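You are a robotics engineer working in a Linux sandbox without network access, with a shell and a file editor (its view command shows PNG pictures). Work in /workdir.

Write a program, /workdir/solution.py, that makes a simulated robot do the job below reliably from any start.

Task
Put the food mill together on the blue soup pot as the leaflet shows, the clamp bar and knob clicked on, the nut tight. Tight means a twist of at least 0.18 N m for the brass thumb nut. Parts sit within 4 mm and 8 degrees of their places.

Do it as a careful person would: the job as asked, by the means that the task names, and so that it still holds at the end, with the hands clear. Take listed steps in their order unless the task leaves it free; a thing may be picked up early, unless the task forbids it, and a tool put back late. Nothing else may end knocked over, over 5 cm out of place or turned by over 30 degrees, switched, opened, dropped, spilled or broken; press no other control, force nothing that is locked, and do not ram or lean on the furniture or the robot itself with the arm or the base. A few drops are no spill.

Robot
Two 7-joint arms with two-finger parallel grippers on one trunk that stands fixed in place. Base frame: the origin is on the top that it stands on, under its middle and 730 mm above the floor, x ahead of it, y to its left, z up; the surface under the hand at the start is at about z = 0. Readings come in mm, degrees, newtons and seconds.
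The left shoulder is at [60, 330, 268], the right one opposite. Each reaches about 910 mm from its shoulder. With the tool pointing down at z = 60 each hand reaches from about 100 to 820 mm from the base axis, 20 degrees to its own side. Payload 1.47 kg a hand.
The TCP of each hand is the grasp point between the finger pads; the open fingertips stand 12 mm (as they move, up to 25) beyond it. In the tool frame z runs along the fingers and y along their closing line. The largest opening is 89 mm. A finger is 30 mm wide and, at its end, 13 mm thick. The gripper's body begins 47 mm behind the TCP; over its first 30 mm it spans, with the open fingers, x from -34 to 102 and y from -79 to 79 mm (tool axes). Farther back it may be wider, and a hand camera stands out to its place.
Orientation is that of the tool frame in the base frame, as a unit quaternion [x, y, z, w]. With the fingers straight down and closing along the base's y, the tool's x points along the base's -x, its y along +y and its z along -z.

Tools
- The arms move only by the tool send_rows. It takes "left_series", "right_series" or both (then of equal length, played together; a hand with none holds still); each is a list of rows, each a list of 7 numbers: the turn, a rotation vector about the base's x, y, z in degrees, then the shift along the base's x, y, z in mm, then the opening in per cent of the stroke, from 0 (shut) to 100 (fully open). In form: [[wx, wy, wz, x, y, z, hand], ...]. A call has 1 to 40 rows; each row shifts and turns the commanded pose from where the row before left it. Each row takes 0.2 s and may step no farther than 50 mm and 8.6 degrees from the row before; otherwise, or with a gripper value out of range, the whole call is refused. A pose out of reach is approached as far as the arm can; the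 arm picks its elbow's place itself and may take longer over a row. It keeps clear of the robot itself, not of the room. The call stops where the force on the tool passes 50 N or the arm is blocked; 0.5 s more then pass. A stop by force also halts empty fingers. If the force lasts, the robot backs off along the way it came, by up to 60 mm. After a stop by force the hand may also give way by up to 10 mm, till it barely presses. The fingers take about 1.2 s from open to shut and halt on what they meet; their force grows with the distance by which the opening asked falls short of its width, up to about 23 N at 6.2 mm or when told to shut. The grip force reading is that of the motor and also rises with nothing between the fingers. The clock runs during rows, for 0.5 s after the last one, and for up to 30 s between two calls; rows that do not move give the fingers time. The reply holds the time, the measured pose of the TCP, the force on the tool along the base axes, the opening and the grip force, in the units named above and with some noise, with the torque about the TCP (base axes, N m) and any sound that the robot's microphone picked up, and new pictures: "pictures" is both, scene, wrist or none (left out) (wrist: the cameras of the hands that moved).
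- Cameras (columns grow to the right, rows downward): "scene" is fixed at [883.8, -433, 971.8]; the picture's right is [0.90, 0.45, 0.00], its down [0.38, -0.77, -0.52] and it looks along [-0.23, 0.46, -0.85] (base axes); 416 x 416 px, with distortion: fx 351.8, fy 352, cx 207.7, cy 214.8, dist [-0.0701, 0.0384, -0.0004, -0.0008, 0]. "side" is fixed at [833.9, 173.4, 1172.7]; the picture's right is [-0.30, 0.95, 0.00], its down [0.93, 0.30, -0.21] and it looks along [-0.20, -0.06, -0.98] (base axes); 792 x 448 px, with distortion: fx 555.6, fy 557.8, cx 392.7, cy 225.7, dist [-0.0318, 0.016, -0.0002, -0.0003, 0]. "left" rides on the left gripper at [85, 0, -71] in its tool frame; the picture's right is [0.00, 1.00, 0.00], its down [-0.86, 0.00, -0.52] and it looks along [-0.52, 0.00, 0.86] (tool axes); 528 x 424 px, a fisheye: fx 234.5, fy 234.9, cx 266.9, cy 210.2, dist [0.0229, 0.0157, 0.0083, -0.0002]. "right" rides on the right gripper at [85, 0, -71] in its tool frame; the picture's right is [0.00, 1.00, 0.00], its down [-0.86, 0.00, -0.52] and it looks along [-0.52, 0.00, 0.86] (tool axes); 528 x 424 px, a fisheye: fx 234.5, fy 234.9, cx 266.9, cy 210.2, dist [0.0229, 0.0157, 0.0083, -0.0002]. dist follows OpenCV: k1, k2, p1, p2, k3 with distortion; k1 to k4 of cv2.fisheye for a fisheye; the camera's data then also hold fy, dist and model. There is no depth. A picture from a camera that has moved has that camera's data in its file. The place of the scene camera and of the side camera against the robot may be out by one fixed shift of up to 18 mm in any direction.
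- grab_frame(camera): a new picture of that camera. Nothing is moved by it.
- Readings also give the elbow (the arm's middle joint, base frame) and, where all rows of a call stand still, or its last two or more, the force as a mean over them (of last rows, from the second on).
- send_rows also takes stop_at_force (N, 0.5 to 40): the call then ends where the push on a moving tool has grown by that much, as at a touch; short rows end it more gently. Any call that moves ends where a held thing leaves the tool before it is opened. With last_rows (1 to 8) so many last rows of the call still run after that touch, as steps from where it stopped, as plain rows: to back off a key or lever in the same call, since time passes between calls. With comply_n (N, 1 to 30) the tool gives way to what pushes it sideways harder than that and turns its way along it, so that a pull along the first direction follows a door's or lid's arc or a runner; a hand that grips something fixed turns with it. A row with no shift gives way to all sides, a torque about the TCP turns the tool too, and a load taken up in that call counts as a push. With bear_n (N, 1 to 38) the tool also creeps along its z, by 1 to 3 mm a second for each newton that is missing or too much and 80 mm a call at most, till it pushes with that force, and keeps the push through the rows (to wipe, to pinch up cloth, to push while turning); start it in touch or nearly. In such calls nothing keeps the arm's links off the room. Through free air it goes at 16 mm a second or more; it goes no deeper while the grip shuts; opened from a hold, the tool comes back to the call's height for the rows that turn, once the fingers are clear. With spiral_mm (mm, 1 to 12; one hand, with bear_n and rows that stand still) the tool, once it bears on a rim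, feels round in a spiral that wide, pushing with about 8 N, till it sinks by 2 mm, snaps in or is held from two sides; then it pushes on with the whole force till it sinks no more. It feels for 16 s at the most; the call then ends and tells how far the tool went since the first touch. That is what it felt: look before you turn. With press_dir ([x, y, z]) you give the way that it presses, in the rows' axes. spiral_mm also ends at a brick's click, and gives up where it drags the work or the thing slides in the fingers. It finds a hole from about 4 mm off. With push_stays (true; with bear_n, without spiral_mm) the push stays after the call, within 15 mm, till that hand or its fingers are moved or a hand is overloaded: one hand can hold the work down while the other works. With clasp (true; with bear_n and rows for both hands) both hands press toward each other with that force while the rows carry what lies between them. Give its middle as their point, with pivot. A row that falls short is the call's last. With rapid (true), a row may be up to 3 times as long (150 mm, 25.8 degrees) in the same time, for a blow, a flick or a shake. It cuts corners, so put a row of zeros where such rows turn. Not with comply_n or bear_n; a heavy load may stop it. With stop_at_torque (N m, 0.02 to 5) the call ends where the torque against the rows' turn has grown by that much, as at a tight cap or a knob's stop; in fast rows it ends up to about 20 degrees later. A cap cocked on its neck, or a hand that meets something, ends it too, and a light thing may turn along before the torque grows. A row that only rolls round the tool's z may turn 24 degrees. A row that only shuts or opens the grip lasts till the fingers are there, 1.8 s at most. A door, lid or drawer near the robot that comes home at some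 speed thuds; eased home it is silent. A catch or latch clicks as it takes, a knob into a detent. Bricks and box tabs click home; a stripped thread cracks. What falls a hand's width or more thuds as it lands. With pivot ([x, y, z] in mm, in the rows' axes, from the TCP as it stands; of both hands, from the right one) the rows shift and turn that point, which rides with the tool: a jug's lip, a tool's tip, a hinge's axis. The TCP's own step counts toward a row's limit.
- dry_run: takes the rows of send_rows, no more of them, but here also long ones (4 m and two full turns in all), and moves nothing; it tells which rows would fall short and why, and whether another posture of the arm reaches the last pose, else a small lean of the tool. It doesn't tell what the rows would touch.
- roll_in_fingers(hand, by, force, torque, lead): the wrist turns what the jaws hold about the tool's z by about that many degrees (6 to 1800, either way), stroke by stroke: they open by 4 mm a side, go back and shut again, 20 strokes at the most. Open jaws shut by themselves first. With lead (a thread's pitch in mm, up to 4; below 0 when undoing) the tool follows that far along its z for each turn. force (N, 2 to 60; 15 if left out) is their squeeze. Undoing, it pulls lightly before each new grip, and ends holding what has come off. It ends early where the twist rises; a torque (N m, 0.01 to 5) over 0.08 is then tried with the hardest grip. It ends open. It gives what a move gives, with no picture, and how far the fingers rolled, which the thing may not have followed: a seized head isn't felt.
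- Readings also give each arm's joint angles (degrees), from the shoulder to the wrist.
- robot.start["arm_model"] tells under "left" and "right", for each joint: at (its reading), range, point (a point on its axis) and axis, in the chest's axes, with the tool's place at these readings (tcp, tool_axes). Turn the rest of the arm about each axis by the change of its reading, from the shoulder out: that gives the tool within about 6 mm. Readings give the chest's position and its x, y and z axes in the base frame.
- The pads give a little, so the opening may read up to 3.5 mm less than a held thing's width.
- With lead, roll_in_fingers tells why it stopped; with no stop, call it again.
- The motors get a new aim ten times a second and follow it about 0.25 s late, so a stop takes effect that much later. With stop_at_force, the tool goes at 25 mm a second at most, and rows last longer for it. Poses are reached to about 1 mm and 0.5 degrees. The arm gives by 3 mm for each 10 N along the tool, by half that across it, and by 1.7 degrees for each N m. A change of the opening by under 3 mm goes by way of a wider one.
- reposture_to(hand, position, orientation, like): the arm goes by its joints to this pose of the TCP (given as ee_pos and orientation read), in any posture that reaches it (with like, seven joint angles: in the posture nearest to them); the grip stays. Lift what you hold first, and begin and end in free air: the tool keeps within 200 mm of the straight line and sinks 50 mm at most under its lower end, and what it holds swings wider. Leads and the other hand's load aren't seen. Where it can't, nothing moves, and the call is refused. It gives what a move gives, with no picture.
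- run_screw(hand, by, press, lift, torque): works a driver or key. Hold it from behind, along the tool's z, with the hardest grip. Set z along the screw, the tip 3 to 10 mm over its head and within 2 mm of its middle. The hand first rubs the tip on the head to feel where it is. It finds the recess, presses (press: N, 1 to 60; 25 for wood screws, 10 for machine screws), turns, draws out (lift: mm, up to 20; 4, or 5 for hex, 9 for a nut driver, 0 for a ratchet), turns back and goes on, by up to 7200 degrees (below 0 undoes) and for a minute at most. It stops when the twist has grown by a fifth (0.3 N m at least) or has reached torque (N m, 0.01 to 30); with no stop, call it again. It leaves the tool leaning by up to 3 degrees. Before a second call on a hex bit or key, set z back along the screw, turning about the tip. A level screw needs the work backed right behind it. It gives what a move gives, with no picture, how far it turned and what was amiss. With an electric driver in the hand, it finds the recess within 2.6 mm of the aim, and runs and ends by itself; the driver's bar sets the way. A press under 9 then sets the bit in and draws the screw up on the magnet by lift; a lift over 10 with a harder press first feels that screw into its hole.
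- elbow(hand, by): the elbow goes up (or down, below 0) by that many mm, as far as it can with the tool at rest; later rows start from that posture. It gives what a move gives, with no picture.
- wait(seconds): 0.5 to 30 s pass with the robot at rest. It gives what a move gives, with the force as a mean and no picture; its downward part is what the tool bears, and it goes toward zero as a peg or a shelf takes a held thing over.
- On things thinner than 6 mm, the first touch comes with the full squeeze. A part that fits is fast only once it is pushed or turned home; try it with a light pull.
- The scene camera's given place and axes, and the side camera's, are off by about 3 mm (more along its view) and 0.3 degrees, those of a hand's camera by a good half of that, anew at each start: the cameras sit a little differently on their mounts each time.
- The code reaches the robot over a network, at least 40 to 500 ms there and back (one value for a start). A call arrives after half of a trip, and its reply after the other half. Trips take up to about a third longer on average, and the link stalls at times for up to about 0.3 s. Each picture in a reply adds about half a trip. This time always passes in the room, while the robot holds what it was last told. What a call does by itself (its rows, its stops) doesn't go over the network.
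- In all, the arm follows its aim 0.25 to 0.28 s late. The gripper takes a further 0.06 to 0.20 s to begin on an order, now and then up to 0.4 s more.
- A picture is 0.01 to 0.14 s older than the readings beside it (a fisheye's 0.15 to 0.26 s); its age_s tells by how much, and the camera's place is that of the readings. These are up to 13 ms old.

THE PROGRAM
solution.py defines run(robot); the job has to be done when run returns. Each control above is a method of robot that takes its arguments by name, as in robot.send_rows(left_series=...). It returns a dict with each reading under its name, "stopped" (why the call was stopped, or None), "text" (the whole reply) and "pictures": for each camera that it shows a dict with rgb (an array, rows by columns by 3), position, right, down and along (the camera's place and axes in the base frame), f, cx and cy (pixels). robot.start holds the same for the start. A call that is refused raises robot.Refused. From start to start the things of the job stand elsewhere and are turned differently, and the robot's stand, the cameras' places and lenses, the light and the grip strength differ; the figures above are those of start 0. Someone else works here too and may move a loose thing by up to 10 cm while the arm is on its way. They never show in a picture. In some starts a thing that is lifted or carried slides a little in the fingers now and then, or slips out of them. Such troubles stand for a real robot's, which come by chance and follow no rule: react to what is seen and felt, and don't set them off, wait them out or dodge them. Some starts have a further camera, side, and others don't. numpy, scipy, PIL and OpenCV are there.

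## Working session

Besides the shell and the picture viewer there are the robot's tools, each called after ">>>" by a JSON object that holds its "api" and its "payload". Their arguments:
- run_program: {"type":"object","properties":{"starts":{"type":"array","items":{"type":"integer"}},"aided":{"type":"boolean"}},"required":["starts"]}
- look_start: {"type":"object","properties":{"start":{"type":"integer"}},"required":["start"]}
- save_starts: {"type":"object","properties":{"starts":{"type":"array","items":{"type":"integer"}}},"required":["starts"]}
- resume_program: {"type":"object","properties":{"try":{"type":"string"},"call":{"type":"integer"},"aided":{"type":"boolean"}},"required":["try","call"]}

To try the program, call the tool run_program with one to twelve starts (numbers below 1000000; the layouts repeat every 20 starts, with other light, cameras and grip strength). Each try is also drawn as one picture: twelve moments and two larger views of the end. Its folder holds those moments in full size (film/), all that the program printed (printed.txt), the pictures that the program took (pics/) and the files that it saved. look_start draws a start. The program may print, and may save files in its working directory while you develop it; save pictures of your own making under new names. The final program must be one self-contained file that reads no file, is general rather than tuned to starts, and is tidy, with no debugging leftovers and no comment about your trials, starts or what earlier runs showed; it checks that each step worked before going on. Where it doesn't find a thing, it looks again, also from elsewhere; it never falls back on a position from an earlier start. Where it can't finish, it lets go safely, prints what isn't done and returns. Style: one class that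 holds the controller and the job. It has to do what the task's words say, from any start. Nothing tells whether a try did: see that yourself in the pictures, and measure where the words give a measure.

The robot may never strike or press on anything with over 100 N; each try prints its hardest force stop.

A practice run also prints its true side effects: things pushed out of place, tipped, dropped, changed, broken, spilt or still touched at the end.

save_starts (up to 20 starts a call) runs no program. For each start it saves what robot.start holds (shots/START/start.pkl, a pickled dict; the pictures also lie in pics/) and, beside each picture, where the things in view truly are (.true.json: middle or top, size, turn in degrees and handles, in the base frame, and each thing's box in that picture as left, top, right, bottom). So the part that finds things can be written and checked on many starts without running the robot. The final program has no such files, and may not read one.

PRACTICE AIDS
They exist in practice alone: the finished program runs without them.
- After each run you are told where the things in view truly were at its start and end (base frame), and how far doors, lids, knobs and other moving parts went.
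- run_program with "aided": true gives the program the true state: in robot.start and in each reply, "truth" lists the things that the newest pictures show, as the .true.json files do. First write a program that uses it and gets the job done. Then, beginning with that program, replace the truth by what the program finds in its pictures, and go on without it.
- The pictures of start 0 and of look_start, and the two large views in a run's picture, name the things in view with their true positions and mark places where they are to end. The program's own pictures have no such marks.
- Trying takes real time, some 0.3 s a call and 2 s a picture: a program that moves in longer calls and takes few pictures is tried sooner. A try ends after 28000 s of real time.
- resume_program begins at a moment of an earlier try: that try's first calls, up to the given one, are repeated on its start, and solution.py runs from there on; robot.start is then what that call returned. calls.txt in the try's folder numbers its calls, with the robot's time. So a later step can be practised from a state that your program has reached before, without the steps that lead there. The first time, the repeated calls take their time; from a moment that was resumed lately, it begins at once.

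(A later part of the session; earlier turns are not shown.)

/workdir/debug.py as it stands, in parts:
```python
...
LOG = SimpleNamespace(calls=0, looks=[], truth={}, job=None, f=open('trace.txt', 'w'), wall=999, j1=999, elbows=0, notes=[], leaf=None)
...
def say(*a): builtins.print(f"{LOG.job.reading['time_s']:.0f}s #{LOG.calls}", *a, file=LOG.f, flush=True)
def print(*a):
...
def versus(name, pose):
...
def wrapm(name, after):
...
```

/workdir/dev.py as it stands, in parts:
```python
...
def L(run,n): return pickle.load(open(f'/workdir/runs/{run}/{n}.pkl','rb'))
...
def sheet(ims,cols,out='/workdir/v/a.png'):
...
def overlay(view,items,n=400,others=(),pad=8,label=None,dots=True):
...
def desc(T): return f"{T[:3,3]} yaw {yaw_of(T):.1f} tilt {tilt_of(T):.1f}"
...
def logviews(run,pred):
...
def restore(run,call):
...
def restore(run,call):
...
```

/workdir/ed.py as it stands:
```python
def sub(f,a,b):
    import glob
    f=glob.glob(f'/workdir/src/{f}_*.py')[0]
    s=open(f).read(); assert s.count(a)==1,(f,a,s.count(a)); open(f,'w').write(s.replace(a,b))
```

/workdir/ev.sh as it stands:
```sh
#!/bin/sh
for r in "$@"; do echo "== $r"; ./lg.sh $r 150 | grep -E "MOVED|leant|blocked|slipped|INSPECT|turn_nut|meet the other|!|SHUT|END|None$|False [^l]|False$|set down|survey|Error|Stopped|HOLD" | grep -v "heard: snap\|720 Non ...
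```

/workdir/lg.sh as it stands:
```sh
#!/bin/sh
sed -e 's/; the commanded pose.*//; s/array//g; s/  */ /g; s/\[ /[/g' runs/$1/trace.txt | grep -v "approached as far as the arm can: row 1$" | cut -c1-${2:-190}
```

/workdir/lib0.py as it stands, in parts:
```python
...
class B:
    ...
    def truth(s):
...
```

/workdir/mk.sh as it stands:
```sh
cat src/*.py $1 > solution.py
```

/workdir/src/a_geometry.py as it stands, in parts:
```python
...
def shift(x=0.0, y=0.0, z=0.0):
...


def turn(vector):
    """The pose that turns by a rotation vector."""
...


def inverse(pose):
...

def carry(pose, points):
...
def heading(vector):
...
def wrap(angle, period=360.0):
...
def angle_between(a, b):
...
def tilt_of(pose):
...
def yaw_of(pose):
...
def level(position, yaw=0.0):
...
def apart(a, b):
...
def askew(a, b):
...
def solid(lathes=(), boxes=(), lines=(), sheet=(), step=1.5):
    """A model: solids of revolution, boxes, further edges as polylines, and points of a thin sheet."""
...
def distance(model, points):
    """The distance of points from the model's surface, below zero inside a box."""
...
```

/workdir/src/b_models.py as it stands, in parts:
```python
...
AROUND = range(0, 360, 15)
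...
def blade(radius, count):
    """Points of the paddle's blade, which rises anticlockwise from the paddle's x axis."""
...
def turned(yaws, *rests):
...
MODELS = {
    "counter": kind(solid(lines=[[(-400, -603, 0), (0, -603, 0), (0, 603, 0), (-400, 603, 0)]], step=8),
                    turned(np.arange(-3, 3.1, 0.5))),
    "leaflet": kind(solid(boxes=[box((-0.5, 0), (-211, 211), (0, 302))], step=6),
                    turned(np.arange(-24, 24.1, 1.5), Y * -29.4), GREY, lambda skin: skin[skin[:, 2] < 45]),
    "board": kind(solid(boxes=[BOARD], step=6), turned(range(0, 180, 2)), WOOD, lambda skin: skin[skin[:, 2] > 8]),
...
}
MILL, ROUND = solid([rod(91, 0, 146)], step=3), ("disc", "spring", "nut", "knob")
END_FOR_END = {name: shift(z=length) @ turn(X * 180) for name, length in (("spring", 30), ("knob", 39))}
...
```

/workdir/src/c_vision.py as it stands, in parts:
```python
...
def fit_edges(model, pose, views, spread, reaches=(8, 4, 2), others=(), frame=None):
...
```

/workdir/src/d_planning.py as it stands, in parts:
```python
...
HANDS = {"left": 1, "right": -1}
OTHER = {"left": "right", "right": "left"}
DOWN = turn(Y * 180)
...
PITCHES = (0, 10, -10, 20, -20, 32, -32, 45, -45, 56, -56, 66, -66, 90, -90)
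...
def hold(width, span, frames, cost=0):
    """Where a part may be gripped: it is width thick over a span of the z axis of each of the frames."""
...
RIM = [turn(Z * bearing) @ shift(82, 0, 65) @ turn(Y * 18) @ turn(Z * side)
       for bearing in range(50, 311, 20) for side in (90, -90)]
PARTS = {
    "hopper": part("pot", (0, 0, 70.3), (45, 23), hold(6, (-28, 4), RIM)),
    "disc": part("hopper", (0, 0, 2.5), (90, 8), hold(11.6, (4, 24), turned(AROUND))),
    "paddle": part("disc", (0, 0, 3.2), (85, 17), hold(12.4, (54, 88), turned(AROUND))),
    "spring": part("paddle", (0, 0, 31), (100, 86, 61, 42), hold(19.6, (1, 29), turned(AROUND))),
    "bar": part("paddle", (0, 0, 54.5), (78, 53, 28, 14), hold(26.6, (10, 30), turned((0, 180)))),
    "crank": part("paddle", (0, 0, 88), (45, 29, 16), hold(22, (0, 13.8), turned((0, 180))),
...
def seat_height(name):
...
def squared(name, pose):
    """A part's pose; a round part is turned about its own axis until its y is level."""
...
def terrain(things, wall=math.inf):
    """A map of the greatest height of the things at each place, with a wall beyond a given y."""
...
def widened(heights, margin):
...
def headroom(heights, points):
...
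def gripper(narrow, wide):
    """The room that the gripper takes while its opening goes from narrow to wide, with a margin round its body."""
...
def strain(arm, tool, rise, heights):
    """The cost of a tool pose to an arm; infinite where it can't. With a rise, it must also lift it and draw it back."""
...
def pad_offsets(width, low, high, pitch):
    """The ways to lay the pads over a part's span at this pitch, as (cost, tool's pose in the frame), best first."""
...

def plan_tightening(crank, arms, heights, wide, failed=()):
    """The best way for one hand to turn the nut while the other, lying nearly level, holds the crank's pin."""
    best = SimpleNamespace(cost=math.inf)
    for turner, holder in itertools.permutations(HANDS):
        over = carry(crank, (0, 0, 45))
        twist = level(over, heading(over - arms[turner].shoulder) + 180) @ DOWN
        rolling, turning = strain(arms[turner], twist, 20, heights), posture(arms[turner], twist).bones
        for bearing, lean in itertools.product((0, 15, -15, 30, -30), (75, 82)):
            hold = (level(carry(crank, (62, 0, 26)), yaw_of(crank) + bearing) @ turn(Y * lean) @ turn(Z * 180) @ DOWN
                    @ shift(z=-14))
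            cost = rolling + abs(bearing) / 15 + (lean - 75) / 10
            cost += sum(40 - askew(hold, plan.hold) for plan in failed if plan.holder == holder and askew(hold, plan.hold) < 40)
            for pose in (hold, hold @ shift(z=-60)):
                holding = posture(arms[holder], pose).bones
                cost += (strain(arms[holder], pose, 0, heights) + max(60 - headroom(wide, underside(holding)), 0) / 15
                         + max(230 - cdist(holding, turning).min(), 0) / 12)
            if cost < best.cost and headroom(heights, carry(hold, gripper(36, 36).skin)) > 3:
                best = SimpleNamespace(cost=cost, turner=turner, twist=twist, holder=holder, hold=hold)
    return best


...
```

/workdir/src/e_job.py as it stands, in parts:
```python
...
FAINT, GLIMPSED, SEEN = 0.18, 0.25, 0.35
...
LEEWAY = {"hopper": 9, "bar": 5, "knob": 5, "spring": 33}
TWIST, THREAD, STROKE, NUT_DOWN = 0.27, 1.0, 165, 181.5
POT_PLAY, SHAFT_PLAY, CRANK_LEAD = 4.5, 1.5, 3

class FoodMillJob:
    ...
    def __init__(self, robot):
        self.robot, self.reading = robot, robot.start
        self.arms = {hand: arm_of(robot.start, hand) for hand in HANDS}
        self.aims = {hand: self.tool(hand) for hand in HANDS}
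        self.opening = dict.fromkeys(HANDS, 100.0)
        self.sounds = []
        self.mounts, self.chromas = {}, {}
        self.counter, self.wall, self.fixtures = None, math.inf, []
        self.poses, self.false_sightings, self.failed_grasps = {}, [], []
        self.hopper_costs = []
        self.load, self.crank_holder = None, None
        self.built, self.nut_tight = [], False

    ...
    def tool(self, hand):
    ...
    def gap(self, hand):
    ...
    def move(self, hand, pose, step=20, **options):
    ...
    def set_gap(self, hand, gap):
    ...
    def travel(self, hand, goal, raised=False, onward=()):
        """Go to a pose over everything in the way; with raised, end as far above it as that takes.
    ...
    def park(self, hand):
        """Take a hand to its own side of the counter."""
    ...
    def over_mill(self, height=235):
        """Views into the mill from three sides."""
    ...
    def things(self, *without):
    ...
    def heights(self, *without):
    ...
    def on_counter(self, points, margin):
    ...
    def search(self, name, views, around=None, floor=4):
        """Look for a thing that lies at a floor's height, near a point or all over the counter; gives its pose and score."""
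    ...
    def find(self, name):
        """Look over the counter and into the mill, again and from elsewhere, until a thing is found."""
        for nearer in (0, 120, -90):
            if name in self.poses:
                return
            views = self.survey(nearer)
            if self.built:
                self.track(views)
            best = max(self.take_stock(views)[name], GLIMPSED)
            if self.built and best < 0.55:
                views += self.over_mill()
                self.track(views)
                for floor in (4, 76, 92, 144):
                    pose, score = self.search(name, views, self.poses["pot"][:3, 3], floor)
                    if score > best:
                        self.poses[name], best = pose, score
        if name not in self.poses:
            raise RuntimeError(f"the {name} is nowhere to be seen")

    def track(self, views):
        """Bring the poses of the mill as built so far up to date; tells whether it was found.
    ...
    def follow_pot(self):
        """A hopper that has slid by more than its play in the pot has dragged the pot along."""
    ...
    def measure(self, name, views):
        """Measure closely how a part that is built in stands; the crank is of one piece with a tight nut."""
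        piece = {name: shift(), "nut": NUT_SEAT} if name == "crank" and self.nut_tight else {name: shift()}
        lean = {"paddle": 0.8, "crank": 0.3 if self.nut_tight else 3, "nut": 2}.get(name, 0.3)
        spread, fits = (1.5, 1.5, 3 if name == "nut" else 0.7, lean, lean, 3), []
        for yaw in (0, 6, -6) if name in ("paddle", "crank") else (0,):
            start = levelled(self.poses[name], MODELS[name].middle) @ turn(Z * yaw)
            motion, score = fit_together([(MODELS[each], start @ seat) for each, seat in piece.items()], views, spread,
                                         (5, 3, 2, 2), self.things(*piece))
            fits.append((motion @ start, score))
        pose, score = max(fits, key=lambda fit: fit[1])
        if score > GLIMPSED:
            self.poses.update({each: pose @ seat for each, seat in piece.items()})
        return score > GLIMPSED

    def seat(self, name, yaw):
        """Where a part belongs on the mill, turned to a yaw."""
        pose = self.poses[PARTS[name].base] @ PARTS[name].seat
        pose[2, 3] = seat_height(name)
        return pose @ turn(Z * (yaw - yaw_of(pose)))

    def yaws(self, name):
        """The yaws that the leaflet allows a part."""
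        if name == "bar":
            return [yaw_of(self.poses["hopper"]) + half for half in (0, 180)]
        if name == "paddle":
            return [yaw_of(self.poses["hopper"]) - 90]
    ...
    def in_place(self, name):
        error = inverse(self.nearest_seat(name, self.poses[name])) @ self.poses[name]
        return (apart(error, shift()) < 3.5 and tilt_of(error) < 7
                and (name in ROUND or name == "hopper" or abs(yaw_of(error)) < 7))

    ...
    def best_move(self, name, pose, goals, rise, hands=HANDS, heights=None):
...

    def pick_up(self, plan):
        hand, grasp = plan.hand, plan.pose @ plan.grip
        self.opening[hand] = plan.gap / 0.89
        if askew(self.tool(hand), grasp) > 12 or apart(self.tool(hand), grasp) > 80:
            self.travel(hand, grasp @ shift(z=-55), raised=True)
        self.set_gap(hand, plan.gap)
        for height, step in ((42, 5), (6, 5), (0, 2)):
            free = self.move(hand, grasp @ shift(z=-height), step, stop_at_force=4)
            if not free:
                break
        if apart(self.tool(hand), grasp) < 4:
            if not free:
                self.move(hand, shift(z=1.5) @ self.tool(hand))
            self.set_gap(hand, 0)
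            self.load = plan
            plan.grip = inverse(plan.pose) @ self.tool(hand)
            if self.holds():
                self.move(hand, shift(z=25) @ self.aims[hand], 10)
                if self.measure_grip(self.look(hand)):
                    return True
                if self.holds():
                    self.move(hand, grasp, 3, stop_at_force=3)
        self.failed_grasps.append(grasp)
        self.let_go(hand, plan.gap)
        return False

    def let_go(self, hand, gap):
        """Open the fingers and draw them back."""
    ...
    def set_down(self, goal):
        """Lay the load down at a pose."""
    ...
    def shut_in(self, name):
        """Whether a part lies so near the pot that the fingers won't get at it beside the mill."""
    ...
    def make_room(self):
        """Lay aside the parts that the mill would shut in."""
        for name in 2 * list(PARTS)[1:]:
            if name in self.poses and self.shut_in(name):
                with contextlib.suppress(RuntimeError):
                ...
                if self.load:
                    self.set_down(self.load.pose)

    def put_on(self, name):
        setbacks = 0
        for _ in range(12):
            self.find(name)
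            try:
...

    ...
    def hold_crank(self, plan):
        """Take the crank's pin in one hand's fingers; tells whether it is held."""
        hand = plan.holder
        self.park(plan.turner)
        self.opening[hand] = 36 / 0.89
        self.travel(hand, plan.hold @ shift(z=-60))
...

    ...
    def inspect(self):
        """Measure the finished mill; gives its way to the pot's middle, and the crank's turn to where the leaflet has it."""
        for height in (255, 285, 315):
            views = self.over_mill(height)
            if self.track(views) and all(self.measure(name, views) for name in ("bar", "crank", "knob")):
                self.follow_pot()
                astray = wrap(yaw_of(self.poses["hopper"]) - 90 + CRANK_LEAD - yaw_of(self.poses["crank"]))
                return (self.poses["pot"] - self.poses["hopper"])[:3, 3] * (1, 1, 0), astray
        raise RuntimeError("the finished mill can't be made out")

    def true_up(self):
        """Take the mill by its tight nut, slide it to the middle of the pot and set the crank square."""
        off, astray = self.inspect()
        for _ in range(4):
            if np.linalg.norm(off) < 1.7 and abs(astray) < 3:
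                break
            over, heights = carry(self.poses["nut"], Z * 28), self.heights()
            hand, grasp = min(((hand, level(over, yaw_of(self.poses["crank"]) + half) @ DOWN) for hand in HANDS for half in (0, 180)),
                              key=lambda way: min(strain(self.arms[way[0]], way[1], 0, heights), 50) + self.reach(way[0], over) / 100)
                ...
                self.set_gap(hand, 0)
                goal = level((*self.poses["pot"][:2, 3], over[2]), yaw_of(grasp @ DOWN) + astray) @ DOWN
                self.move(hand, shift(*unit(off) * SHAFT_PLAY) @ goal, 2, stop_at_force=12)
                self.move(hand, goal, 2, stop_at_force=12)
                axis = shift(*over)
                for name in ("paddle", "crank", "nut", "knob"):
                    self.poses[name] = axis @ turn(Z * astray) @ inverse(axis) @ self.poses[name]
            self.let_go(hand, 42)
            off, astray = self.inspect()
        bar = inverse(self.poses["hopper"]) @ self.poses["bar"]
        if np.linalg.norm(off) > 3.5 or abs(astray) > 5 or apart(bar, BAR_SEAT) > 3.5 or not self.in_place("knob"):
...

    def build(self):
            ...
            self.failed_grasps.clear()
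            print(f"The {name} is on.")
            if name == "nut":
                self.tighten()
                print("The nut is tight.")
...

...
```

```bash
cd /workdir && cat > t39.py <<'E'
from dev import *
ENDS=solid(lines=[[(13,0,2),(54,0,2)],[blade(54,2)[1],(11.3,-6.4,21.6)]],step=1)
ims=[]
for run in sys.argv[1:]:
    D=L(run,'log'); looks=D['looks']
    tr=open(f'runs/{run}/trace.txt').read()
    calls=[int(c) for c in re.findall(r'#(\d+) INSPECT',tr)][:2]
    c2=[int(c) for c in re.findall(r'#(\d+) +measure paddle',tr)]
    for c,n in [(c,2) for c in c2]+[(c,3) for c in calls]:
        sel=[l for l in looks if l['call']<=c][-n:]; nxt=[l for l in looks if l['call']>c]
        P=nxt[0]['poses'] if nxt else D['poses']
        _,V=logviews(run,lambda l:l['call'] in [s['call'] for s in sel])
        t=sel[-1]['truth']; ty=t['paddle']['yaw']; built=sel[-1]['built']
        top='crank' if 'crank' in built else 'paddle'
        base=level((*P[top][:2,3],76),ty)
        others=[(MODELS[k],P[k]) for k in built if k not in('pot','disc','paddle')]+[(MODELS['paddle'],base)]
        for v in V:
            if v.l['load']: v.covers.append((MODELS[v.l['load']['name']],v.tool@inverse(v.l['load']['grip'])))
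        res=[]
        for y in (-9,-6,-3,0,3,6,9):
            p,s=fit_edges(ENDS,base@turn(Z*y),V,(0.3,0.3,0.3,0.1,0.1,3),(3,2,2),others,frame=base)
            res.append((round(s,2),round(wrap(yaw_of(p)-ty),1)))
        print(run,c,n,max(res),res,flush=True)
        if n==3 and c==calls[0]: ims+=[overlay(v,[(MODELS['paddle'],base)],300,others[:-1],dots=False) for v in V]
sheet(ims[:12],6)
E
OMP_NUM_THREADS=1 python3 t39.py 022_start2 022_start6 022_start7 022_start19 023_start11 023_start12 023_start13 023_start14 023_start15 023_start16 023_start17
```

```text
022_start2 128 2 (0.73, 0.7) [(0.18, -12.2), (0.14, -5.3), (0.73, 0.5), (0.73, 0.6), (0.73, 0.7), (0.72, 0.8), (0.12, 7.0)]
022_start2 164 2 (0.72, 0.9) [(0.25, -12.3), (0.13, -6.1), (0.72, 0.6), (0.72, 0.8), (0.72, 0.9), (0.71, 1.1), (0.19, 8.3)]
022_start2 212 2 (0.73, 0.5) [(0.18, -11.9), (0.12, -3.7), (0.73, 0.2), (0.72, 0.3), (0.73, 0.5), (0.72, 0.6), (0.11, 11.2)]
022_start2 280 2 (0.7, 1.6) [(0.17, -11.8), (0.31, -0.5), (0.69, 1.4), (0.7, 1.6), (0.69, 1.7), (0.69, 1.9), (0.16, 7.0)]
022_start2 434 3 (0.67, -0.0) [(0.11, -9.0), (0.11, -7.8), (0.67, -0.3), (0.67, -0.2), (0.67, -0.0), (0.14, 6.0), (0.13, 7.3)]
022_start2 458 3 (0.59, 0.2) [(0.11, -10.2), (0.59, -0.3), (0.59, -0.1), (0.59, 0.0), (0.59, 0.2), (0.58, 0.4), (0.11, 8.7)]
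022_start6 131 2 (0.74, 0.2) [(0.18, -10.1), (0.67, -0.3), (0.74, -0.1), (0.74, 0.1), (0.74, 0.2), (0.21, 5.3), (0.18, 10.0)]
022_start6 170 2 (0.62, 0.3) [(0.07, -9.4), (0.59, -0.6), (0.61, -0.3), (0.62, 0.0), (0.62, 0.3), (0.59, 0.6), (0.02, 9.0)]
022_start6 204 2 (0.75, 0.2) [(0.16, -9.5), (0.18, -4.6), (0.74, -0.1), (0.75, 0.0), (0.75, 0.2), (0.21, 6.1), (0.18, 6.7)]
022_start6 242 2 (0.78, -0.6) [(0.2, -10.9), (0.78, -1.1), (0.78, -0.9), (0.78, -0.8), (0.78, -0.6), (0.77, -0.4), (0.11, 8.4)]
022_start6 423 3 (0.65, -0.3) [(0.09, -8.7), (0.65, -0.8), (0.65, -0.7), (0.65, -0.5), (0.65, -0.3), (0.17, 6.6), (0.16, 7.0)]
022_start6 446 3 (0.65, -0.1) [(0.12, -9.3), (0.64, -0.6), (0.64, -0.4), (0.65, -0.2), (0.65, -0.1), (0.63, 0.1), (0.15, 9.8)]
022_start7 188 2 (0.46, -0.3) [(0.17, -9.0), (0.16, -6.9), (0.46, -0.5), (0.46, -0.4), (0.46, -0.3), (0.21, 5.5), (0.18, 9.5)]
022_start7 220 2 (0.32, 0.8) [(0.13, -8.2), (0.13, -6.7), (0.3, -0.2), (0.32, 0.3), (0.32, 0.8), (0.14, 5.8), (0.12, 9.0)]
022_start7 258 2 (0.6, -0.2) [(0.1, -8.9), (0.59, -0.8), (0.59, -0.6), (0.6, -0.4), (0.6, -0.2), (0.17, 7.8), (0.19, 9.8)]
022_start7 295 2 (0.44, -0.6) [(0.16, -7.4), (0.44, -1.6), (0.44, -1.2), (0.44, -0.9), (0.44, -0.6), (0.16, 6.8), (0.17, 9.5)]
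022_start7 439 3 (0.44, 0.8) [(0.19, -9.2), (0.18, -7.8), (0.44, 0.5), (0.44, 0.8), (0.43, 1.1), (0.41, 1.5), (0.16, 8.1)]
022_start7 463 3 (0.46, 0.4) [(0.21, -8.1), (0.22, -7.5), (0.45, 0.0), (0.46, 0.2), (0.46, 0.4), (0.14, 4.4), (0.12, 9.5)]
022_start19 138 2 (0.53, 0.8) [(0.16, -10.8), (0.11, -6.9), (0.52, 0.6), (0.53, 0.8), (0.52, 1.0), (0.52, 1.3), (0.17, 8.3)]
022_start19 171 2 (0.62, 0.7) [(0.13, -10.8), (0.11, -4.7), (0.62, 0.5), (0.62, 0.7), (0.61, 0.9), (0.6, 1.1), (0.17, 9.6)]
022_start19 218 2 (0.44, 1.5) [(0.07, -9.9), (0.05, -6.4), (0.04, -3.4), (0.44, 1.2), (0.44, 1.5), (0.08, 6.0), (0.05, 9.3)]
022_start19 249 2 (0.67, 0.5) [(0.15, -10.2), (0.11, -5.9), (0.67, 0.3), (0.67, 0.4), (0.67, 0.5), (0.19, 5.6), (0.16, 9.5)]
022_start19 403 3 (0.64, 0.3) [(0.14, -11.0), (0.64, -0.1), (0.64, 0.0), (0.64, 0.2), (0.64, 0.3), (0.2, 6.8), (0.2, 7.0)]
022_start19 426 3 (0.58, 0.3) [(0.13, -11.4), (0.58, -0.3), (0.58, -0.1), (0.58, 0.1), (0.58, 0.3), (0.12, 7.7), (0.15, 10.4)]
023_start11 164 2 (0.41, -0.1) [(0.24, -9.9), (0.27, -6.5), (0.41, -0.6), (0.4, -0.3), (0.41, -0.1), (0.16, 6.7), (0.16, 7.8)]
023_start11 199 2 (0.48, -0.2) [(0.33, -9.8), (0.36, -6.3), (0.48, -0.4), (0.48, -0.2), (0.47, 0.1), (0.14, 5.8), (0.12, 8.7)]
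023_start11 240 2 (0.5, 1.5) [(0.27, -7.5), (0.27, -7.1), (0.49, 0.7), (0.5, 1.1), (0.5, 1.5), (0.49, 2.0), (0.25, 7.6)]
023_start11 336 2 (0.5, -0.2) [(0.23, -9.3), (0.3, -6.1), (0.49, -0.6), (0.49, -0.4), (0.5, -0.2), (0.17, 4.7), (0.19, 9.8)]
023_start11 476 3 (0.38, 1.0) [(0.27, -9.1), (0.32, -5.7), (0.26, -2.6), (0.38, 0.8), (0.38, 1.0), (0.21, 5.2), (0.29, 11.8)]
023_start11 500 3 (0.41, -1.9) [(0.27, -8.3), (0.41, -2.4), (0.41, -1.9), (0.38, -0.4), (0.38, 0.2), (0.21, 4.2), (0.23, 10.6)]
023_start12 135 2 (0.34, -0.7) [(0.2, -8.4), (0.33, -2.5), (0.34, -1.6), (0.34, -0.7), (0.32, 0.2), (0.17, 6.0), (0.19, 9.5)]
023_start12 175 2 (0.43, 0.4) [(0.33, -9.3), (0.3, -6.2), (0.42, -0.1), (0.43, 0.1), (0.43, 0.4), (0.1, 5.8), (0.1, 9.3)]
023_start12 221 2 (0.54, -1.3) [(0.25, -7.1), (0.53, -1.8), (0.54, -1.6), (0.54, -1.3), (0.53, -1.1), (0.3, 1.2), (0.19, 10.3)]
023_start12 252 2 (0.5, -2.5) [(0.45, -8.4), (0.49, -3.5), (0.5, -2.8), (0.5, -2.5), (0.49, -2.3), (0.15, 7.6), (0.17, 10.3)]
023_start12 410 3 (0.45, -1.0) [(0.25, -8.9), (0.24, -7.3), (0.44, -1.2), (0.45, -1.0), (0.44, -0.6), (0.27, 2.6), (0.25, 10.4)]
023_start12 468 3 (0.44, -1.3) [(0.26, -9.1), (0.22, -5.6), (0.44, -1.7), (0.44, -1.3), (0.42, -0.7), (0.2, 6.1), (0.25, 10.3)]
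023_start13 133 2 (0.66, 0.1) [(0.16, -10.0), (0.16, -5.5), (0.66, -0.0), (0.66, 0.0), (0.66, 0.1), (0.19, 5.8), (0.16, 8.3)]
023_start13 175 2 (0.32, 0.3) [(0.25, -10.3), (0.17, -5.5), (0.32, -0.4), (0.32, -0.1), (0.32, 0.3), (0.11, 5.8), (0.12, 9.6)]
023_start13 210 2 (0.54, -0.7) [(0.14, -10.0), (0.51, -1.1), (0.53, -0.9), (0.54, -0.7), (0.53, -0.5), (0.2, 7.6), (0.19, 8.2)]
023_start13 244 2 (0.31, -1.6) [(0.22, -10.4), (0.2, -5.7), (0.3, -2.0), (0.31, -1.6), (0.28, -1.1), (0.11, 6.6), (0.11, 8.8)]
023_start13 397 3 (0.38, 0.3) [(0.18, -10.7), (0.18, -6.1), (0.37, -0.1), (0.38, 0.3), (0.37, 0.6), (0.15, 5.0), (0.15, 8.5)]
023_start13 420 3 (0.47, 0.1) [(0.21, -9.4), (0.2, -7.6), (0.47, -0.3), (0.47, -0.1), (0.47, 0.1), (0.45, 0.2), (0.11, 8.3)]
023_start14 132 2 (0.33, -4.4) [(0.26, -10.1), (0.33, -4.4), (0.32, -3.4), (0.3, -0.5), (0.3, 0.4), (0.14, 4.1), (0.15, 9.4)]
023_start14 172 2 (0.32, -0.2) [(0.32, -9.7), (0.25, -6.5), (0.3, -0.9), (0.32, -0.2), (0.31, 0.2), (0.12, 4.8), (0.12, 8.7)]
023_start14 208 2 (0.5, 0.3) [(0.2, -7.9), (0.21, -7.2), (0.48, -0.6), (0.5, -0.2), (0.5, 0.3), (0.21, 4.8), (0.18, 9.2)]
023_start14 243 2 (0.1, -0.3) [(0.03, -9.1), (0.0, -6.0), (0.02, -3.3), (0.1, -0.3), (0.05, 3.9), (0.06, 5.4), (0.05, 8.2)]
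023_start14 400 3 (0.4, 0.5) [(0.34, -7.0), (0.34, -6.7), (0.4, 0.1), (0.4, 0.3), (0.4, 0.5), (0.17, 6.9), (0.16, 7.9)]
023_start14 423 3 (0.46, 0.2) [(0.36, -9.4), (0.25, -5.9), (0.46, -0.2), (0.46, 0.0), (0.46, 0.2), (0.23, 3.1), (0.18, 6.8)]
023_start15 127 2 (0.85, -0.0) [(0.22, -8.5), (0.22, -8.2), (0.85, -0.2), (0.85, -0.0), (0.84, 0.1), (0.47, 0.8), (0.14, 9.0)]
023_start15 165 2 (0.64, -0.0) [(0.12, -8.6), (0.13, -5.8), (0.64, -0.4), (0.64, -0.2), (0.64, -0.0), (0.63, 0.2), (0.18, 10.0)]
023_start15 201 2 (0.47, 0.1) [(0.09, -9.8), (0.06, -6.6), (0.44, -0.3), (0.47, 0.1), (0.44, 0.5), (0.09, 5.3), (0.02, 9.0)]
023_start15 234 2 (0.67, 0.0) [(0.17, -8.7), (0.66, -0.4), (0.67, -0.3), (0.67, -0.1), (0.67, 0.0), (0.15, 5.7), (0.19, 9.8)]
023_start15 390 3 (0.51, 0.9) [(0.17, -10.7), (0.16, -5.2), (0.49, -0.3), (0.5, 0.2), (0.51, 0.9), (0.48, 1.6), (0.25, 9.0)]
023_start15 414 3 (0.59, 0.8) [(0.12, -8.7), (0.11, -6.2), (0.59, 0.1), (0.59, 0.4), (0.59, 0.8), (0.58, 1.1), (0.13, 9.4)]
023_start16 128 2 (0.33, -2.0) [(0.16, -8.7), (0.33, -2.5), (0.33, -2.0), (0.32, -1.2), (0.3, -0.3), (0.25, 0.8), (0.09, 10.3)]
023_start16 166 2 (0.29, -1.9) [(0.21, -9.4), (0.27, -2.9), (0.29, -1.9), (0.28, -1.5), (0.26, -0.7), (0.05, 5.2), (0.06, 9.7)]
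023_start16 207 2 (0.23, 0.3) [(0.18, -8.8), (0.16, -8.1), (0.22, -0.1), (0.23, 0.3), (0.22, 0.8), (0.1, 6.0), (0.08, 8.5)]
023_start17 132 2 (0.82, 0.0) [(0.19, -9.7), (0.18, -7.1), (0.82, -0.2), (0.82, -0.1), (0.82, 0.0), (0.19, 4.5), (0.12, 7.0)]
023_start17 167 2 (0.65, 0.4) [(0.16, -10.2), (0.63, -0.7), (0.65, -0.5), (0.65, -0.2), (0.65, 0.1), (0.65, 0.4), (0.18, 9.4)]
023_start17 201 2 (0.78, 0.0) [(0.12, -9.1), (0.09, -6.0), (0.78, -0.3), (0.78, -0.1), (0.78, 0.0), (0.14, 4.9), (0.09, 8.9)]
023_start17 242 2 (0.66, 0.1) [(0.14, -9.2), (0.65, -0.7), (0.65, -0.5), (0.66, -0.4), (0.65, -0.2), (0.66, 0.1), (0.06, 9.3)]
023_start17 402 3 (0.67, -0.9) [(0.18, -9.5), (0.66, -1.3), (0.67, -1.2), (0.67, -1.0), (0.67, -0.9), (0.12, 5.6), (0.12, 10.6)]
023_start17 425 3 (0.64, -0.4) [(0.24, -9.5), (0.63, -1.1), (0.64, -0.8), (0.64, -0.6), (0.64, -0.4), (0.17, 5.4), (0.13, 9.5)]
```

```bash
cd /workdir && cat > t40.py <<'E'
from dev import *
J=restore('023_start16',239)
J.poses['nut']=level((411,97,0)); J.poses['pot']
print({k:desc(v) for k,v in J.poses.items()}); print([desc(p) for _,p in J.fixtures])
H=J.heights('nut'); things=J.fixtures+J.things('nut')
g=gripper(30.6,35.6)
out=[]
for pitch in (0,10,15,20,26,32,38,45,56,66,-10,-15,-20,-26,-32,-38,-45,-56,-66):
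  for yaw in range(0,360,5):
    offs=pad_offsets(26.6,0,15.6,pitch)
    best=(-99,)
    for c,o in offs:
        tool=J.poses['nut']@turn(Z*yaw)@o
        pts=carry(tool,g.skin)
        if pts[:,2].min()<1.2: continue
        hr=headroom(H,pts)
        if hr>best[0]: best=(hr,tool,c)
    if best[0]>-99:
        tool=best[1]; pts=carry(tool,g.skin)
        ds=[distance(m,carry(inverse(p),pts)).min() for m,p in things]
        if min(ds)>0.8 or best[0]>0:
            out.append(1); print(pitch,yaw,round(best[0],1),np.round(ds,0),[round(strain(J.arms[h],tool,60,H),1) for h in HANDS],[round(strain(J.arms[h],tool,0,H),1) for h in HANDS])
print(len(out))
E
OMP_NUM_THREADS=1 python3 t40.py | head -70
```

```text
{'pot': '[503.77  53.38  -0.23] yaw -0.0 tilt 0.0', 'hopper': '[502.64  53.29  69.79] yaw -0.5 tilt 0.2', 'disc': '[502.53  53.51  73.18] yaw 90.2 tilt 0.3', 'paddle': '[503.21  54.26  75.56] yaw -90.3 tilt 0.4', 'bar': '[502.8   53.45 130.09] yaw 179.8 tilt 0.6', 'knob': '[ 542.36 -448.04    0.27] yaw 0.1 tilt 0.0', 'nut': '[411.  97.   0.] yaw 0.0 tilt 0.0', 'crank': '[503.31  54.75 164.11] yaw -90.1 tilt 4.0', 'spring': '[503.18  54.43 107.53] yaw -179.9 tilt 2.3'}
['[325.13 143.95   2.55] yaw 1.8 tilt 29.4', '[509.88 389.15  -0.  ] yaw 178.4 tilt 0.0', '[ 537.35 -260.36   -0.  ] yaw 172.2 tilt 0.0', '[509.87 388.99  -0.  ] yaw -1.6 tilt 0.0']
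0
```

```bash
cd /workdir && cat > t41.py <<'E'
from dev import *
J=restore('023_start16',239)
J.poses['nut']=level((411,97,0))
H=J.heights('nut')
n=0
for aside in (14,28,-14,-28):
 g=gripper(30.6,26.6+2*abs(aside)+6)
 for pitch in (0,10,20,32,45,56,66,-10,-20,-32,-45,-56,-66):
  for yaw in range(0,360,15):
    offs=pad_offsets(26.6,0,15.6,pitch)
    best=(-999,)
    for c,o in offs:
        tool=J.poses['nut']@turn(Z*yaw)@o@shift(y=aside)
        pts=carry(tool,g.skin)
        if pts[:,2].min()<1.2: continue
        hr=headroom(H,pts)
        if hr>best[0]: best=(hr,tool,c)
    if best[0]>0:
        tool=best[1]
        n+=1; print(aside,pitch,yaw,round(best[0],1),[round(strain(J.arms[h],tool,60,H),1) for h in HANDS],[round(strain(J.arms[h],tool,0,H),1) for h in HANDS])
print(n)
E
OMP_NUM_THREADS=1 python3 t41.py | head -70; grep -h MOVED runs/0{17,18,19,22,23}_*/trace.txt | cut -c1-120
```

```text
0
721s #389    MOVED leaflet [211.0, 32.0, 133.0] [220.0, 30.0, 133.0] 0
263s #147    MOVED bar [536.0, 330.0, 25.0] [506.0, 279.0, 25.0] 0
264s #148    MOVED bar [506.0, 279.0, 25.0] [491.0, 250.0, 25.0] 0
916s #440    MOVED leaflet [213.0, 32.0, 133.0] [175.0, 23.0, 133.0] 0
918s #442    MOVED leaflet [175.0, 23.0, 133.0] [141.0, 19.0, 133.0] 0
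234s #111    MOVED spring [682.0, -393.0, 10.0] [680.0, -425.0, 10.0] 91
235s #112    MOVED spring [680.0, -425.0, 10.0] [676.0, -483.0, 10.0] 90
405s #226    MOVED nut [643.0, -33.0, 8.0] [597.0, -74.0, 8.0] 0
353s #185    MOVED disc [467.0, 186.0, 22.0] [482.0, 253.0, 22.0] 0
853s #435    MOVED leaflet [236.0, -44.0, 133.0] [242.0, -45.0, 133.0] 0
1032s #465    MOVED leaflet [242.0, -42.0, 133.0] [242.0, -37.0, 133.0] 0
1036s #467    MOVED leaflet [242.0, -37.0, 133.0] [239.0, -27.0, 133.0] 0
306s #180    MOVED leaflet [205.0, 54.0, 133.0] [216.0, 57.0, 133.0] 0
411s #234    MOVED leaflet [218.0, 57.0, 133.0] [230.0, 71.0, 133.0] 0
131s #54    MOVED disc [464.0, 217.0, 22.0] [506.0, 270.0, 22.0] 0
375s #190    MOVED crank [679.0, 8.0, 15.0] [682.0, 1.0, 15.0] 0
452s #232    MOVED nut [651.0, -461.0, 14.0] [693.0, -493.0, 8.0] 0
453s #233    MOVED nut [693.0, -493.0, 8.0] [707.0, -503.0, 8.0] 0
308s #133    MOVED spring [709.0, -239.0, 15.0] [696.0, -188.0, 15.0] 0
495s #229    MOVED nut [366.0, 140.0, 8.0] [411.0, 97.0, 8.0] 0
```

```bash
cd /workdir && grep -iE "slip|left the|thud|leaves" runs/0{13,14,15,16,17,18,19,20,22,23}_*/trace.txt | cut -c1-220; grep -E "grip True" runs/0{17,18,19,20,22,23}_*/trace.txt | python3 -c "
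import sys,re
import numpy as np
for l in sys.stdin:
    m=re.search(r'moved\(tool\) \[(.*?)\] \[(.*?)\]',l); a=np.array(m.group(1).split(),float); b=np.array(m.group(2).split(),float)
    if np.linalg.norm(a)>5 or np.linalg.norm(b)>7: print(l[5:32],a,b)
"
```

```text
runs/017_start0/trace.txt:141s #73    ! stopped in row 7 (left hand): the held thing left the tool; the commanded pose is now the measured one
runs/017_start0/trace.txt:141s #73 >> The disc slipped out of the fingers.
runs/018_start1/trace.txt:430s #246    ! stopped in row 8 (right hand): the held thing left the tool; the commanded pose is now the measured one
runs/018_start1/trace.txt:430s #246 >> The nut slipped out of the fingers.
runs/022_start7/trace.txt:224s #112    ! stopped in row 1 (left hand): the held thing left the tool; the commanded pose is now the measured one
runs/023_start11/trace.txt:618s #274    ! heard: thud
runs/023_start11/trace.txt:619s #275    ! stopped in row 1 (right hand): the held thing left the tool; the commanded pose is now the measured one
runs/023_start11/trace.txt:620s #276 >> The nut slipped out of the fingers.
017_start0/trace.txt:73s #3 [-1.2 -2.8  5.9] [ 0.7 -0.3  1. ]
017_start0/trace.txt:222s # [-0.7 -0.3  7.1] [ 0.1 -0.1 -0.3]
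017_start0/trace.txt:341s # [-2.3 -0.  -1.2] [ 0.2 -8.2  0.7]
017_start3/trace.txt:82s #3 [-0.1  3.8  3.8] [-2.4 -0.9  1.3]
017_start4/trace.txt:69s #3 [-0.4  3.8  6. ] [-1.8 -0.1 -0.4]
017_start8/trace.txt:80s #3 [-2.9 -3.1  7. ] [ 0.8 -1.3  1.2]
017_start8/trace.txt:211s # [0.4 0.4 6. ] [-0.2  0.2 -0.3]
018_start1/trace.txt:63s #2 [-0.2  3.7  6.3] [-1.6 -0.4  0.4]
018_start18/trace.txt:172s  [-1.3 -0.2  5.8] [ 0.2 -0.4 -0.4]
018_start2/trace.txt:66s #2 [-1.4  2.2  4.9] [-0.6 -1.  -0.2]
018_start2/trace.txt:175s # [-0.3 -0.   5.1] [ 0.2 -0.2 -0.7]
019_start10/trace.txt:69s # [-1.   3.8  6.7] [-1.5 -0.2 -0.8]
019_start6/trace.txt:67s #2 [-1.7 -2.4  6.2] [ 0.4 -0.7  1. ]
019_start6/trace.txt:259s # [-1.8 -2.6  6.3] [ 0.5 -0.5  1.2]
019_start7/trace.txt:58s #2 [-1.1 -3.4  6.7] [ 1.2 -0.1  1. ]
022_start19/trace.txt:81s # [0.6 4.7 3.1] [-3.5  0.8 -0.4]
022_start7/trace.txt:80s #2 [-0.4  5.6  3.5] [-3.5 -0.2 -0.2]
023_start11/trace.txt:88s # [ 1.4 -5.3  2.8] [ 3.8  1.1 -0.1]
023_start12/trace.txt:109s  [ 1.1 -5.5  3.4] [3.6 0.9 0.4]
023_start13/trace.txt:80s # [-0.1 -5.6  3.4] [3.7 0.  0.2]
023_start14/trace.txt:84s # [0.2 4.8 2.9] [-3.1  0.2 -0.1]
023_start15/trace.txt:88s # [0.7 6.1 6.6] [-3.8  0.4  0. ]
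023_start15/trace.txt:102s  [0.7 1.7 6.6] [-0.5  0.3 -0.3]
023_start16/trace.txt:89s # [-0.1 -4.7  2.1] [ 3.3 -0.2  0.4]
023_start17/trace.txt:91s # [0.7 4.7 2.8] [-3.3  0.7 -0.3]grep: runs/013_*/trace.txt: No such file or directory
grep: runs/014_*/trace.txt: No such file or directory
grep: runs/015_*/trace.txt: No such file or directory
grep: runs/016_*/trace.txt: No such file or directory
grep: runs/020_*/trace.txt: No such file or directory
grep: runs/020_*/trace.txt: No such file or directory
```

```bash
cd /workdir && cp -r src old/src_023 && cat > e12.py <<'E'
from ed import sub
# blade ends
sub('b','''MILL, ROUND =''','''BLADE_ENDS = solid(lines=[[(13, 0, 2), (54, 0, 2)], [blade(54, 2)[1], (11.3, -6.4, 21.6)]], step=1)
MILL, ROUND =''')
sub('e','''        spread, fits = (1.5, 1.5, 3 if name == "nut" else 0.7, lean, lean, 3), []
        for yaw in (0, 6, -6) if name in ("paddle", "crank") else (0,):''','''        spread, fits = (1.5, 1.5, 3 if name == "nut" else 0.7, lean, lean, 0.1 if name == "paddle" else 3), []
        for yaw in (0, 6, -6) if name == "crank" else (0,):''')
sub('e','''            self.poses.update({each: pose @ seat for each, seat in piece.items()})
        return score > GLIMPSED
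''','''            self.poses.update({each: pose @ seat for each, seat in piece.items()})
            if name == "paddle":
                self.measure_blade(views)
        return score > GLIMPSED

    def measure_blade(self, views):
        """The paddle is nearly round, so its yaw is taken from the two ends of its blade."""
        paddle = self.poses["paddle"]
        fits = [fit_edges(BLADE_ENDS, paddle @ turn(Z * yaw), views, (0.3, 0.3, 0.3, 0.1, 0.1, 3), (3, 2, 2), self.things(), paddle)
                for yaw in range(-12, 13, 3)]
        pose, score = max(fits, key=lambda fit: fit[1] - askew(fit[0], paddle) / 100)
        if score > GLIMPSED:
            self.poses["paddle"] = paddle @ turn(Z * wrap(yaw_of(pose) - yaw_of(paddle)))
''')
# in_place
sub('e','''        return (apart(error, shift()) < 3.5 and tilt_of(error) < 7
''','''        return (math.hypot(*error[:2, 3]) < 5 and abs(error[2, 3]) < 3.5 and tilt_of(error) < 7
''')
# inspect / true_up
sub('e','''        """Measure the finished mill; gives its way to the pot's middle, and the crank's turn to where the leaflet has it."""
        for height in (255, 285, 315):
            views = self.over_mill(height)
            if self.track(views) and all(self.measure(name, views) for name in ("bar", "crank", "knob")):
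                self.follow_pot()
                astray = wrap(yaw_of(self.poses["hopper"]) - 90 + CRANK_LEAD - yaw_of(self.poses["crank"]))
                return (self.poses["pot"] - self.poses["hopper"])[:3, 3] * (1, 1, 0), astray
''','''        """Measure the finished mill; gives its way to the pot's middle, and the shaft's turn to where the leaflet has it."""
        for height in (255, 285, 315):
            views = self.over_mill(height)
            if not (self.track(views) and self.measure("bar", views) and self.measure("crank", views)):
                continue
            crank = self.poses["crank"]
            self.poses["knob"] = crank @ PARTS["knob"].seat
            self.poses["paddle"] = level((*crank[:2, 3], seat_height("paddle")), yaw_of(crank))
            if self.measure("knob", views):
                self.measure_blade(views)
                self.follow_pot()
                astray = np.mean([wrap(self.yaws("paddle")[0] - yaw_of(self.poses[name])) for name in ("paddle", "crank")])
                return (self.poses["pot"] - self.poses["hopper"])[:3, 3] * (1, 1, 0), astray
''')
sub('e','''        """Take the mill by its tight nut, slide it to the middle of the pot and set the crank square."""
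        off, astray = self.inspect()
        for _ in range(4):
            if np.linalg.norm(off) < 1.7 and abs(astray) < 3:''','''        """Take the mill by its tight nut, slide it to the middle of the pot and set the crank square.

        The closing fingers turn the nut a little, by the same each time, which the next turn allows for.
        """
        (off, astray), allowance = self.inspect(), 0
        for _ in range(4):
            if np.linalg.norm(off) < 1.7 and abs(astray) < 2.5:''')
sub('e','''yaw_of(grasp @ DOWN) + astray) @ DOWN''','''yaw_of(grasp @ DOWN) + astray + allowance) @ DOWN''')
sub('e','''                axis = shift(*over)
                for name in ("paddle", "crank", "nut", "knob"):
                    self.poses[name] = axis @ turn(Z * astray) @ inverse(axis) @ self.poses[name]
            self.let_go(hand, 42)
            off, astray = self.inspect()
''','''                self.poses["crank"] = self.poses["crank"] @ turn(Z * astray)
            self.let_go(hand, 42)
            off, astray = self.inspect()
            allowance += astray
''')
sub('e','''POT_PLAY, SHAFT_PLAY, CRANK_LEAD = 4.5, 1.5, 3''','''POT_PLAY, SHAFT_PLAY, BACKLASH = 4.5, 1.5, 5''')
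sub('e','''TWIST, THREAD, STROKE, NUT_DOWN = 0.27,''','''TWIST, THREAD, STROKE, NUT_DOWN = 0.25,''')
# pre-bias
sub('e','''        """Take the crank's pin in one hand's fingers; tells whether it is held."""''','''        """Take the crank's pin in one hand's fingers; tells whether it is held.

        The shaft creeps clockwise in the crank's square as the nut bites, so the crank is first turned that way too.
        """''')
sub('e','''            self.set_gap(hand, 0)
        self.crank_holder = hand
''','''            self.set_gap(hand, 0)
            crank = self.poses["crank"]
            motion = shift(*crank[:3, 3]) @ turn(Z * -BACKLASH) @ shift(*-crank[:3, 3])
            self.move(hand, motion @ self.aims[hand], 2, stop_at_force=3)
            self.poses["crank"] = motion @ crank
        self.crank_holder = hand
''')
# bar hold
sub('d','''hold(26.6, (10, 30), turned((0, 180)))),''','''hold(26.6, (10, 30), turned((0, 180))),
                hold(26.6, (17, 30), turned(AROUND), 6)),''')
# slide
sub('d','''def plan_tightening(''','''def plan_push(hopper, step, arms, heights):
    """The best grasp of the hopper's rim to push it along by a step, as nearly from behind as can be."""
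    best = SimpleNamespace(cost=math.inf)
    for hand, frame, pitch in itertools.product(HANDS, RIM, PITCHES[:5]):
        grasp = hopper @ frame @ pad_offsets(6, -28, 4, pitch)[0][1]
        cost = angle_between((hopper - hopper @ frame)[:3, 3] * (1, 1, 0), step) / 5
        cost += strain(arms[hand], grasp, 60, heights) + strain(arms[hand], shift(*step) @ grasp, 60, heights)
        if cost < best.cost and headroom(heights, carry(grasp, gripper(10, 22).skin)) > 3:
            best = SimpleNamespace(cost=cost, hand=hand, grasp=grasp)
    return best


def plan_tightening(''')
sub('e','''    def pick_up(self, plan):
        hand, grasp = plan.hand, plan.pose @ plan.grip
        self.opening[hand] = plan.gap / 0.89
        if askew(self.tool(hand), grasp) > 12 or apart(self.tool(hand), grasp) > 80:
            self.travel(hand, grasp @ shift(z=-55), raised=True)
        self.set_gap(hand, plan.gap)
        for height, step in ((42, 5), (6, 5), (0, 2)):
            free = self.move(hand, grasp @ shift(z=-height), step, stop_at_force=4)
            if not free:
                break
        if apart(self.tool(hand), grasp) < 4:
            if not free:
                self.move(hand, shift(z=1.5) @ self.tool(hand))
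            self.set_gap(hand, 0)
            self.load = plan
''','''    def close_at(self, hand, grasp, gap):
        """Bring the fingers, opened to a gap, to a grasp and shut them; tells whether they got there."""
        self.opening[hand] = gap / 0.89
        if askew(self.tool(hand), grasp) > 12 or apart(self.tool(hand), grasp) > 80:
            self.travel(hand, grasp @ shift(z=-55), raised=True)
        self.set_gap(hand, gap)
        for height, step in ((42, 5), (6, 5), (0, 2)):
            free = self.move(hand, grasp @ shift(z=-height), step, stop_at_force=4)
            if not free:
                break
        if apart(self.tool(hand), grasp) > 4:
            return False
        if not free:
            self.move(hand, shift(z=1.5) @ self.tool(hand))
        self.set_gap(hand, 0)
        return True

    def pick_up(self, plan):
        hand, grasp = plan.hand, plan.pose @ plan.grip
        if self.close_at(hand, grasp, plan.gap):
            self.load = plan
''')
sub('e','''    def put_on(self, name):
        setbacks = 0
''','''    def slide_mill(self, step):
        """Take the hopper by its rim and push the mill, with the pot, along the counter."""
        plan = plan_push(self.poses["hopper"], step, self.arms, self.heights("hopper"))
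        if plan.cost == math.inf:
            raise RuntimeError("the mill can't be pushed")
        hand = plan.hand
        self.park(OTHER[hand])
        if self.close_at(hand, plan.grasp, 22) and 2 < self.gap(hand) < 10:
            before = self.tool(hand)
            self.move(hand, shift(*step) @ self.aims[hand], 4, stop_at_force=15)
            for name in self.built[1:]:
                self.poses[name] = shift(*(self.tool(hand) - before)[:2, 3]) @ self.poses[name]
            self.follow_pot()
        self.let_go(hand, 22)
        self.track(self.over_mill())
        self.follow_pot()

    def make_way(self, name):
        """Push the mill away from a part that has come to lie too close to it for the fingers."""
        pose, pot, rest = squared(name, self.poses[name]), self.poses["pot"], self.heights(name, *self.built)
        mill = [(MODELS[each], self.poses[each]) for each in self.built]
        skin, wide = np.vstack([carry(at, model.skin) for model, at in mill]), widened(rest, 10)
        for length, swerve in itertools.product((55, 85), (0, 25, -25, 50, -50, 75, -75)):
            step = carry(turn(Z * (heading((pot - pose)[:3, 3]) + swerve)), X * length)
            heights = np.maximum(rest, terrain([(model, shift(*step) @ at) for model, at in mill]))
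            if (self.on_counter(carry(pot, step), 100) and min(headroom(wide, skin + step * share) for share in (0.5, 1)) > -2
                    and self.best_move(name, pose, [(0, pose)], 40, heights=heights).cost < math.inf):
                self.pot_place = pot if self.pot_place is None else self.pot_place
                self.slide_mill(step)
                return

    def bring_back(self):
        """Push a mill that has made way back to where the pot stood."""
        for _ in range(3):
            if self.pot_place is not None and apart(self.poses["pot"], self.pot_place) > 15:
                self.slide_mill((self.pot_place - self.poses["pot"])[:3, 3] * (1, 1, 0))
        self.pot_place = None

    def put_on(self, name):
        setbacks = 0
''')
sub('e','''                    self.set_down(self.load.pose)
                self.poses.pop(name, None)
''','''                    self.set_down(self.load.pose)
                elif "hopper" in self.built and name in self.poses and self.shut_in(name):
                    self.make_way(name)
                self.poses.pop(name, None)
''')
sub('e','''            print(f"The {name} is on.")
''','''            print(f"The {name} is on.")
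            self.bring_back()
''')
sub('e','''        self.hopper_costs = []
''','''        self.hopper_costs, self.pot_place = [], None
''')
E
python3 e12.py && grep -n "def shut_in" -A6 src/e_job.py
```

```text
673:    def shut_in(self, name):
674-        """Whether a part lies so near the pot that the fingers won't get at it beside the mill."""
675-        pose, pot, order = squared(name, self.poses[name]), self.poses["pot"], list(PARTS)
676-        heights = np.maximum(self.heights(*order[:order.index(name) + 1]), terrain([(MILL, pot)]))
677-        return apart(pose, pot) < 170 and self.best_move(name, pose, [(0, pose)], 40, heights=heights).cost == math.inf
678-
679-    def make_room(self):
```

```bash
cd /workdir && cat > e13.py <<'E'
from ed import sub
sub('e','''    def shut_in(self, name):
        """Whether a part lies so near the pot that the fingers won't get at it beside the mill."""
        pose, pot, order = squared(name, self.poses[name]), self.poses["pot"], list(PARTS)
        heights = np.maximum(self.heights(*order[:order.index(name) + 1]), terrain([(MILL, pot)]))
        return apart(pose, pot) < 170 and self.best_move(name, pose, [(0, pose)], 40, heights=heights).cost == math.inf
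''','''    def graspable(self, name, heights):
        pose = squared(name, self.poses[name])
        return self.best_move(name, pose, [(0, pose)], 40, heights=heights).cost < math.inf

    def shut_in(self, name):
        """Whether a part lies so near the pot that the fingers won't get at it beside the mill."""
        pot, order = self.poses["pot"], list(PARTS)
        heights = np.maximum(self.heights(*order[:order.index(name) + 1]), terrain([(MILL, pot)]))
        return apart(self.poses[name], pot) < 170 and not self.graspable(name, heights)
''')
sub('e','''        """Push the mill away from a part that has come to lie too close to it for the fingers."""
        pose, pot, rest = squared(name, self.poses[name]), self.poses["pot"], self.heights(name, *self.built)
        mill =''','''        """Push the mill away from a part if that has come to lie too close to it for the fingers."""
        pot, rest = self.poses["pot"], self.heights(name, *self.built)
        away = (pot[:3, 3] - carry(self.poses[name], MODELS[name].middle)) * (1, 1, 0)
        if not 72 < np.linalg.norm(away) < 230 or self.graspable(name, self.heights(name)):
            return
        mill =''')
sub('e','''(heading((pot - pose)[:3, 3]) + swerve)''','''(heading(away) + swerve)''')
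sub('e','''                    and self.best_move(name, pose, [(0, pose)], 40, heights=heights).cost < math.inf):''','''                    and self.graspable(name, heights)):''')
sub('e''','''name in self.poses and self.shut_in(name):
                    self.make_way(name)''','''name in self.poses:
                    self.make_way(name)''')
E
sed -i "s/sub('e''','''name in/sub('e','''name in/" e13.py; python3 e13.py; cat > t42.py <<'E'
from dev import *
J=restore('023_start16',239)
J.poses['nut']=level((411,97,0))
def sl(step):
    p=plan_push(J.poses['hopper'],step,J.arms,J.heights('hopper')); print(step,p.cost,p.hand,desc(p.grasp))
    for n in J.built: J.poses[n]=shift(*step)@J.poses[n]
    p=plan_push(J.poses['hopper'],-step,J.arms,J.heights('hopper')); print(step,p.cost,p.hand,desc(p.grasp))
J.slide_mill=sl
t=time.time(); J.make_way('nut'); print(time.time()-t)
p=J.plan('nut'); print(p.cost,p.final,p.hand,desc(p.pose@p.grip))
E
OMP_NUM_THREADS=1 python3 t42.py
```

```text
[ 49.77 -23.41   0.  ] 6.549084622392906 right [451.44 115.72 130.03] yaw 38.5 tilt 161.8
[ 49.77 -23.41   0.  ] 16.41189855359887 left [604.75  91.35 130.03] yaw -39.5 tilt 161.8
10.110645771026611
7.725209963914798 True right [411.    97.    26.43] yaw 60.0 tilt 180.0
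```

```bash
cd /workdir && cat >> debug.py <<'E'
wrapm('slide_mill', lambda s, r, step: say('SLID', step, desc(s.poses['hopper']), desc(s.poses['pot']), versus('pot', s.poses['pot']), LOG.truth.get('pot', {}).get('centre'), LOG.truth.get('hopper', {}).get('yaw')))
wrapm('measure_blade', lambda s, r, views: say('  blade', f"{yaw_of(s.poses['paddle']):.1f}", versus('paddle', s.poses['paddle'])))
E
sed -i 's/|SHUT|/|SHUT|SLID|/' ev.sh; sh mk.sh debug.py && python3 -c "import ast;ast.parse(open('solution.py').read())"
```

```text
(no output)
```

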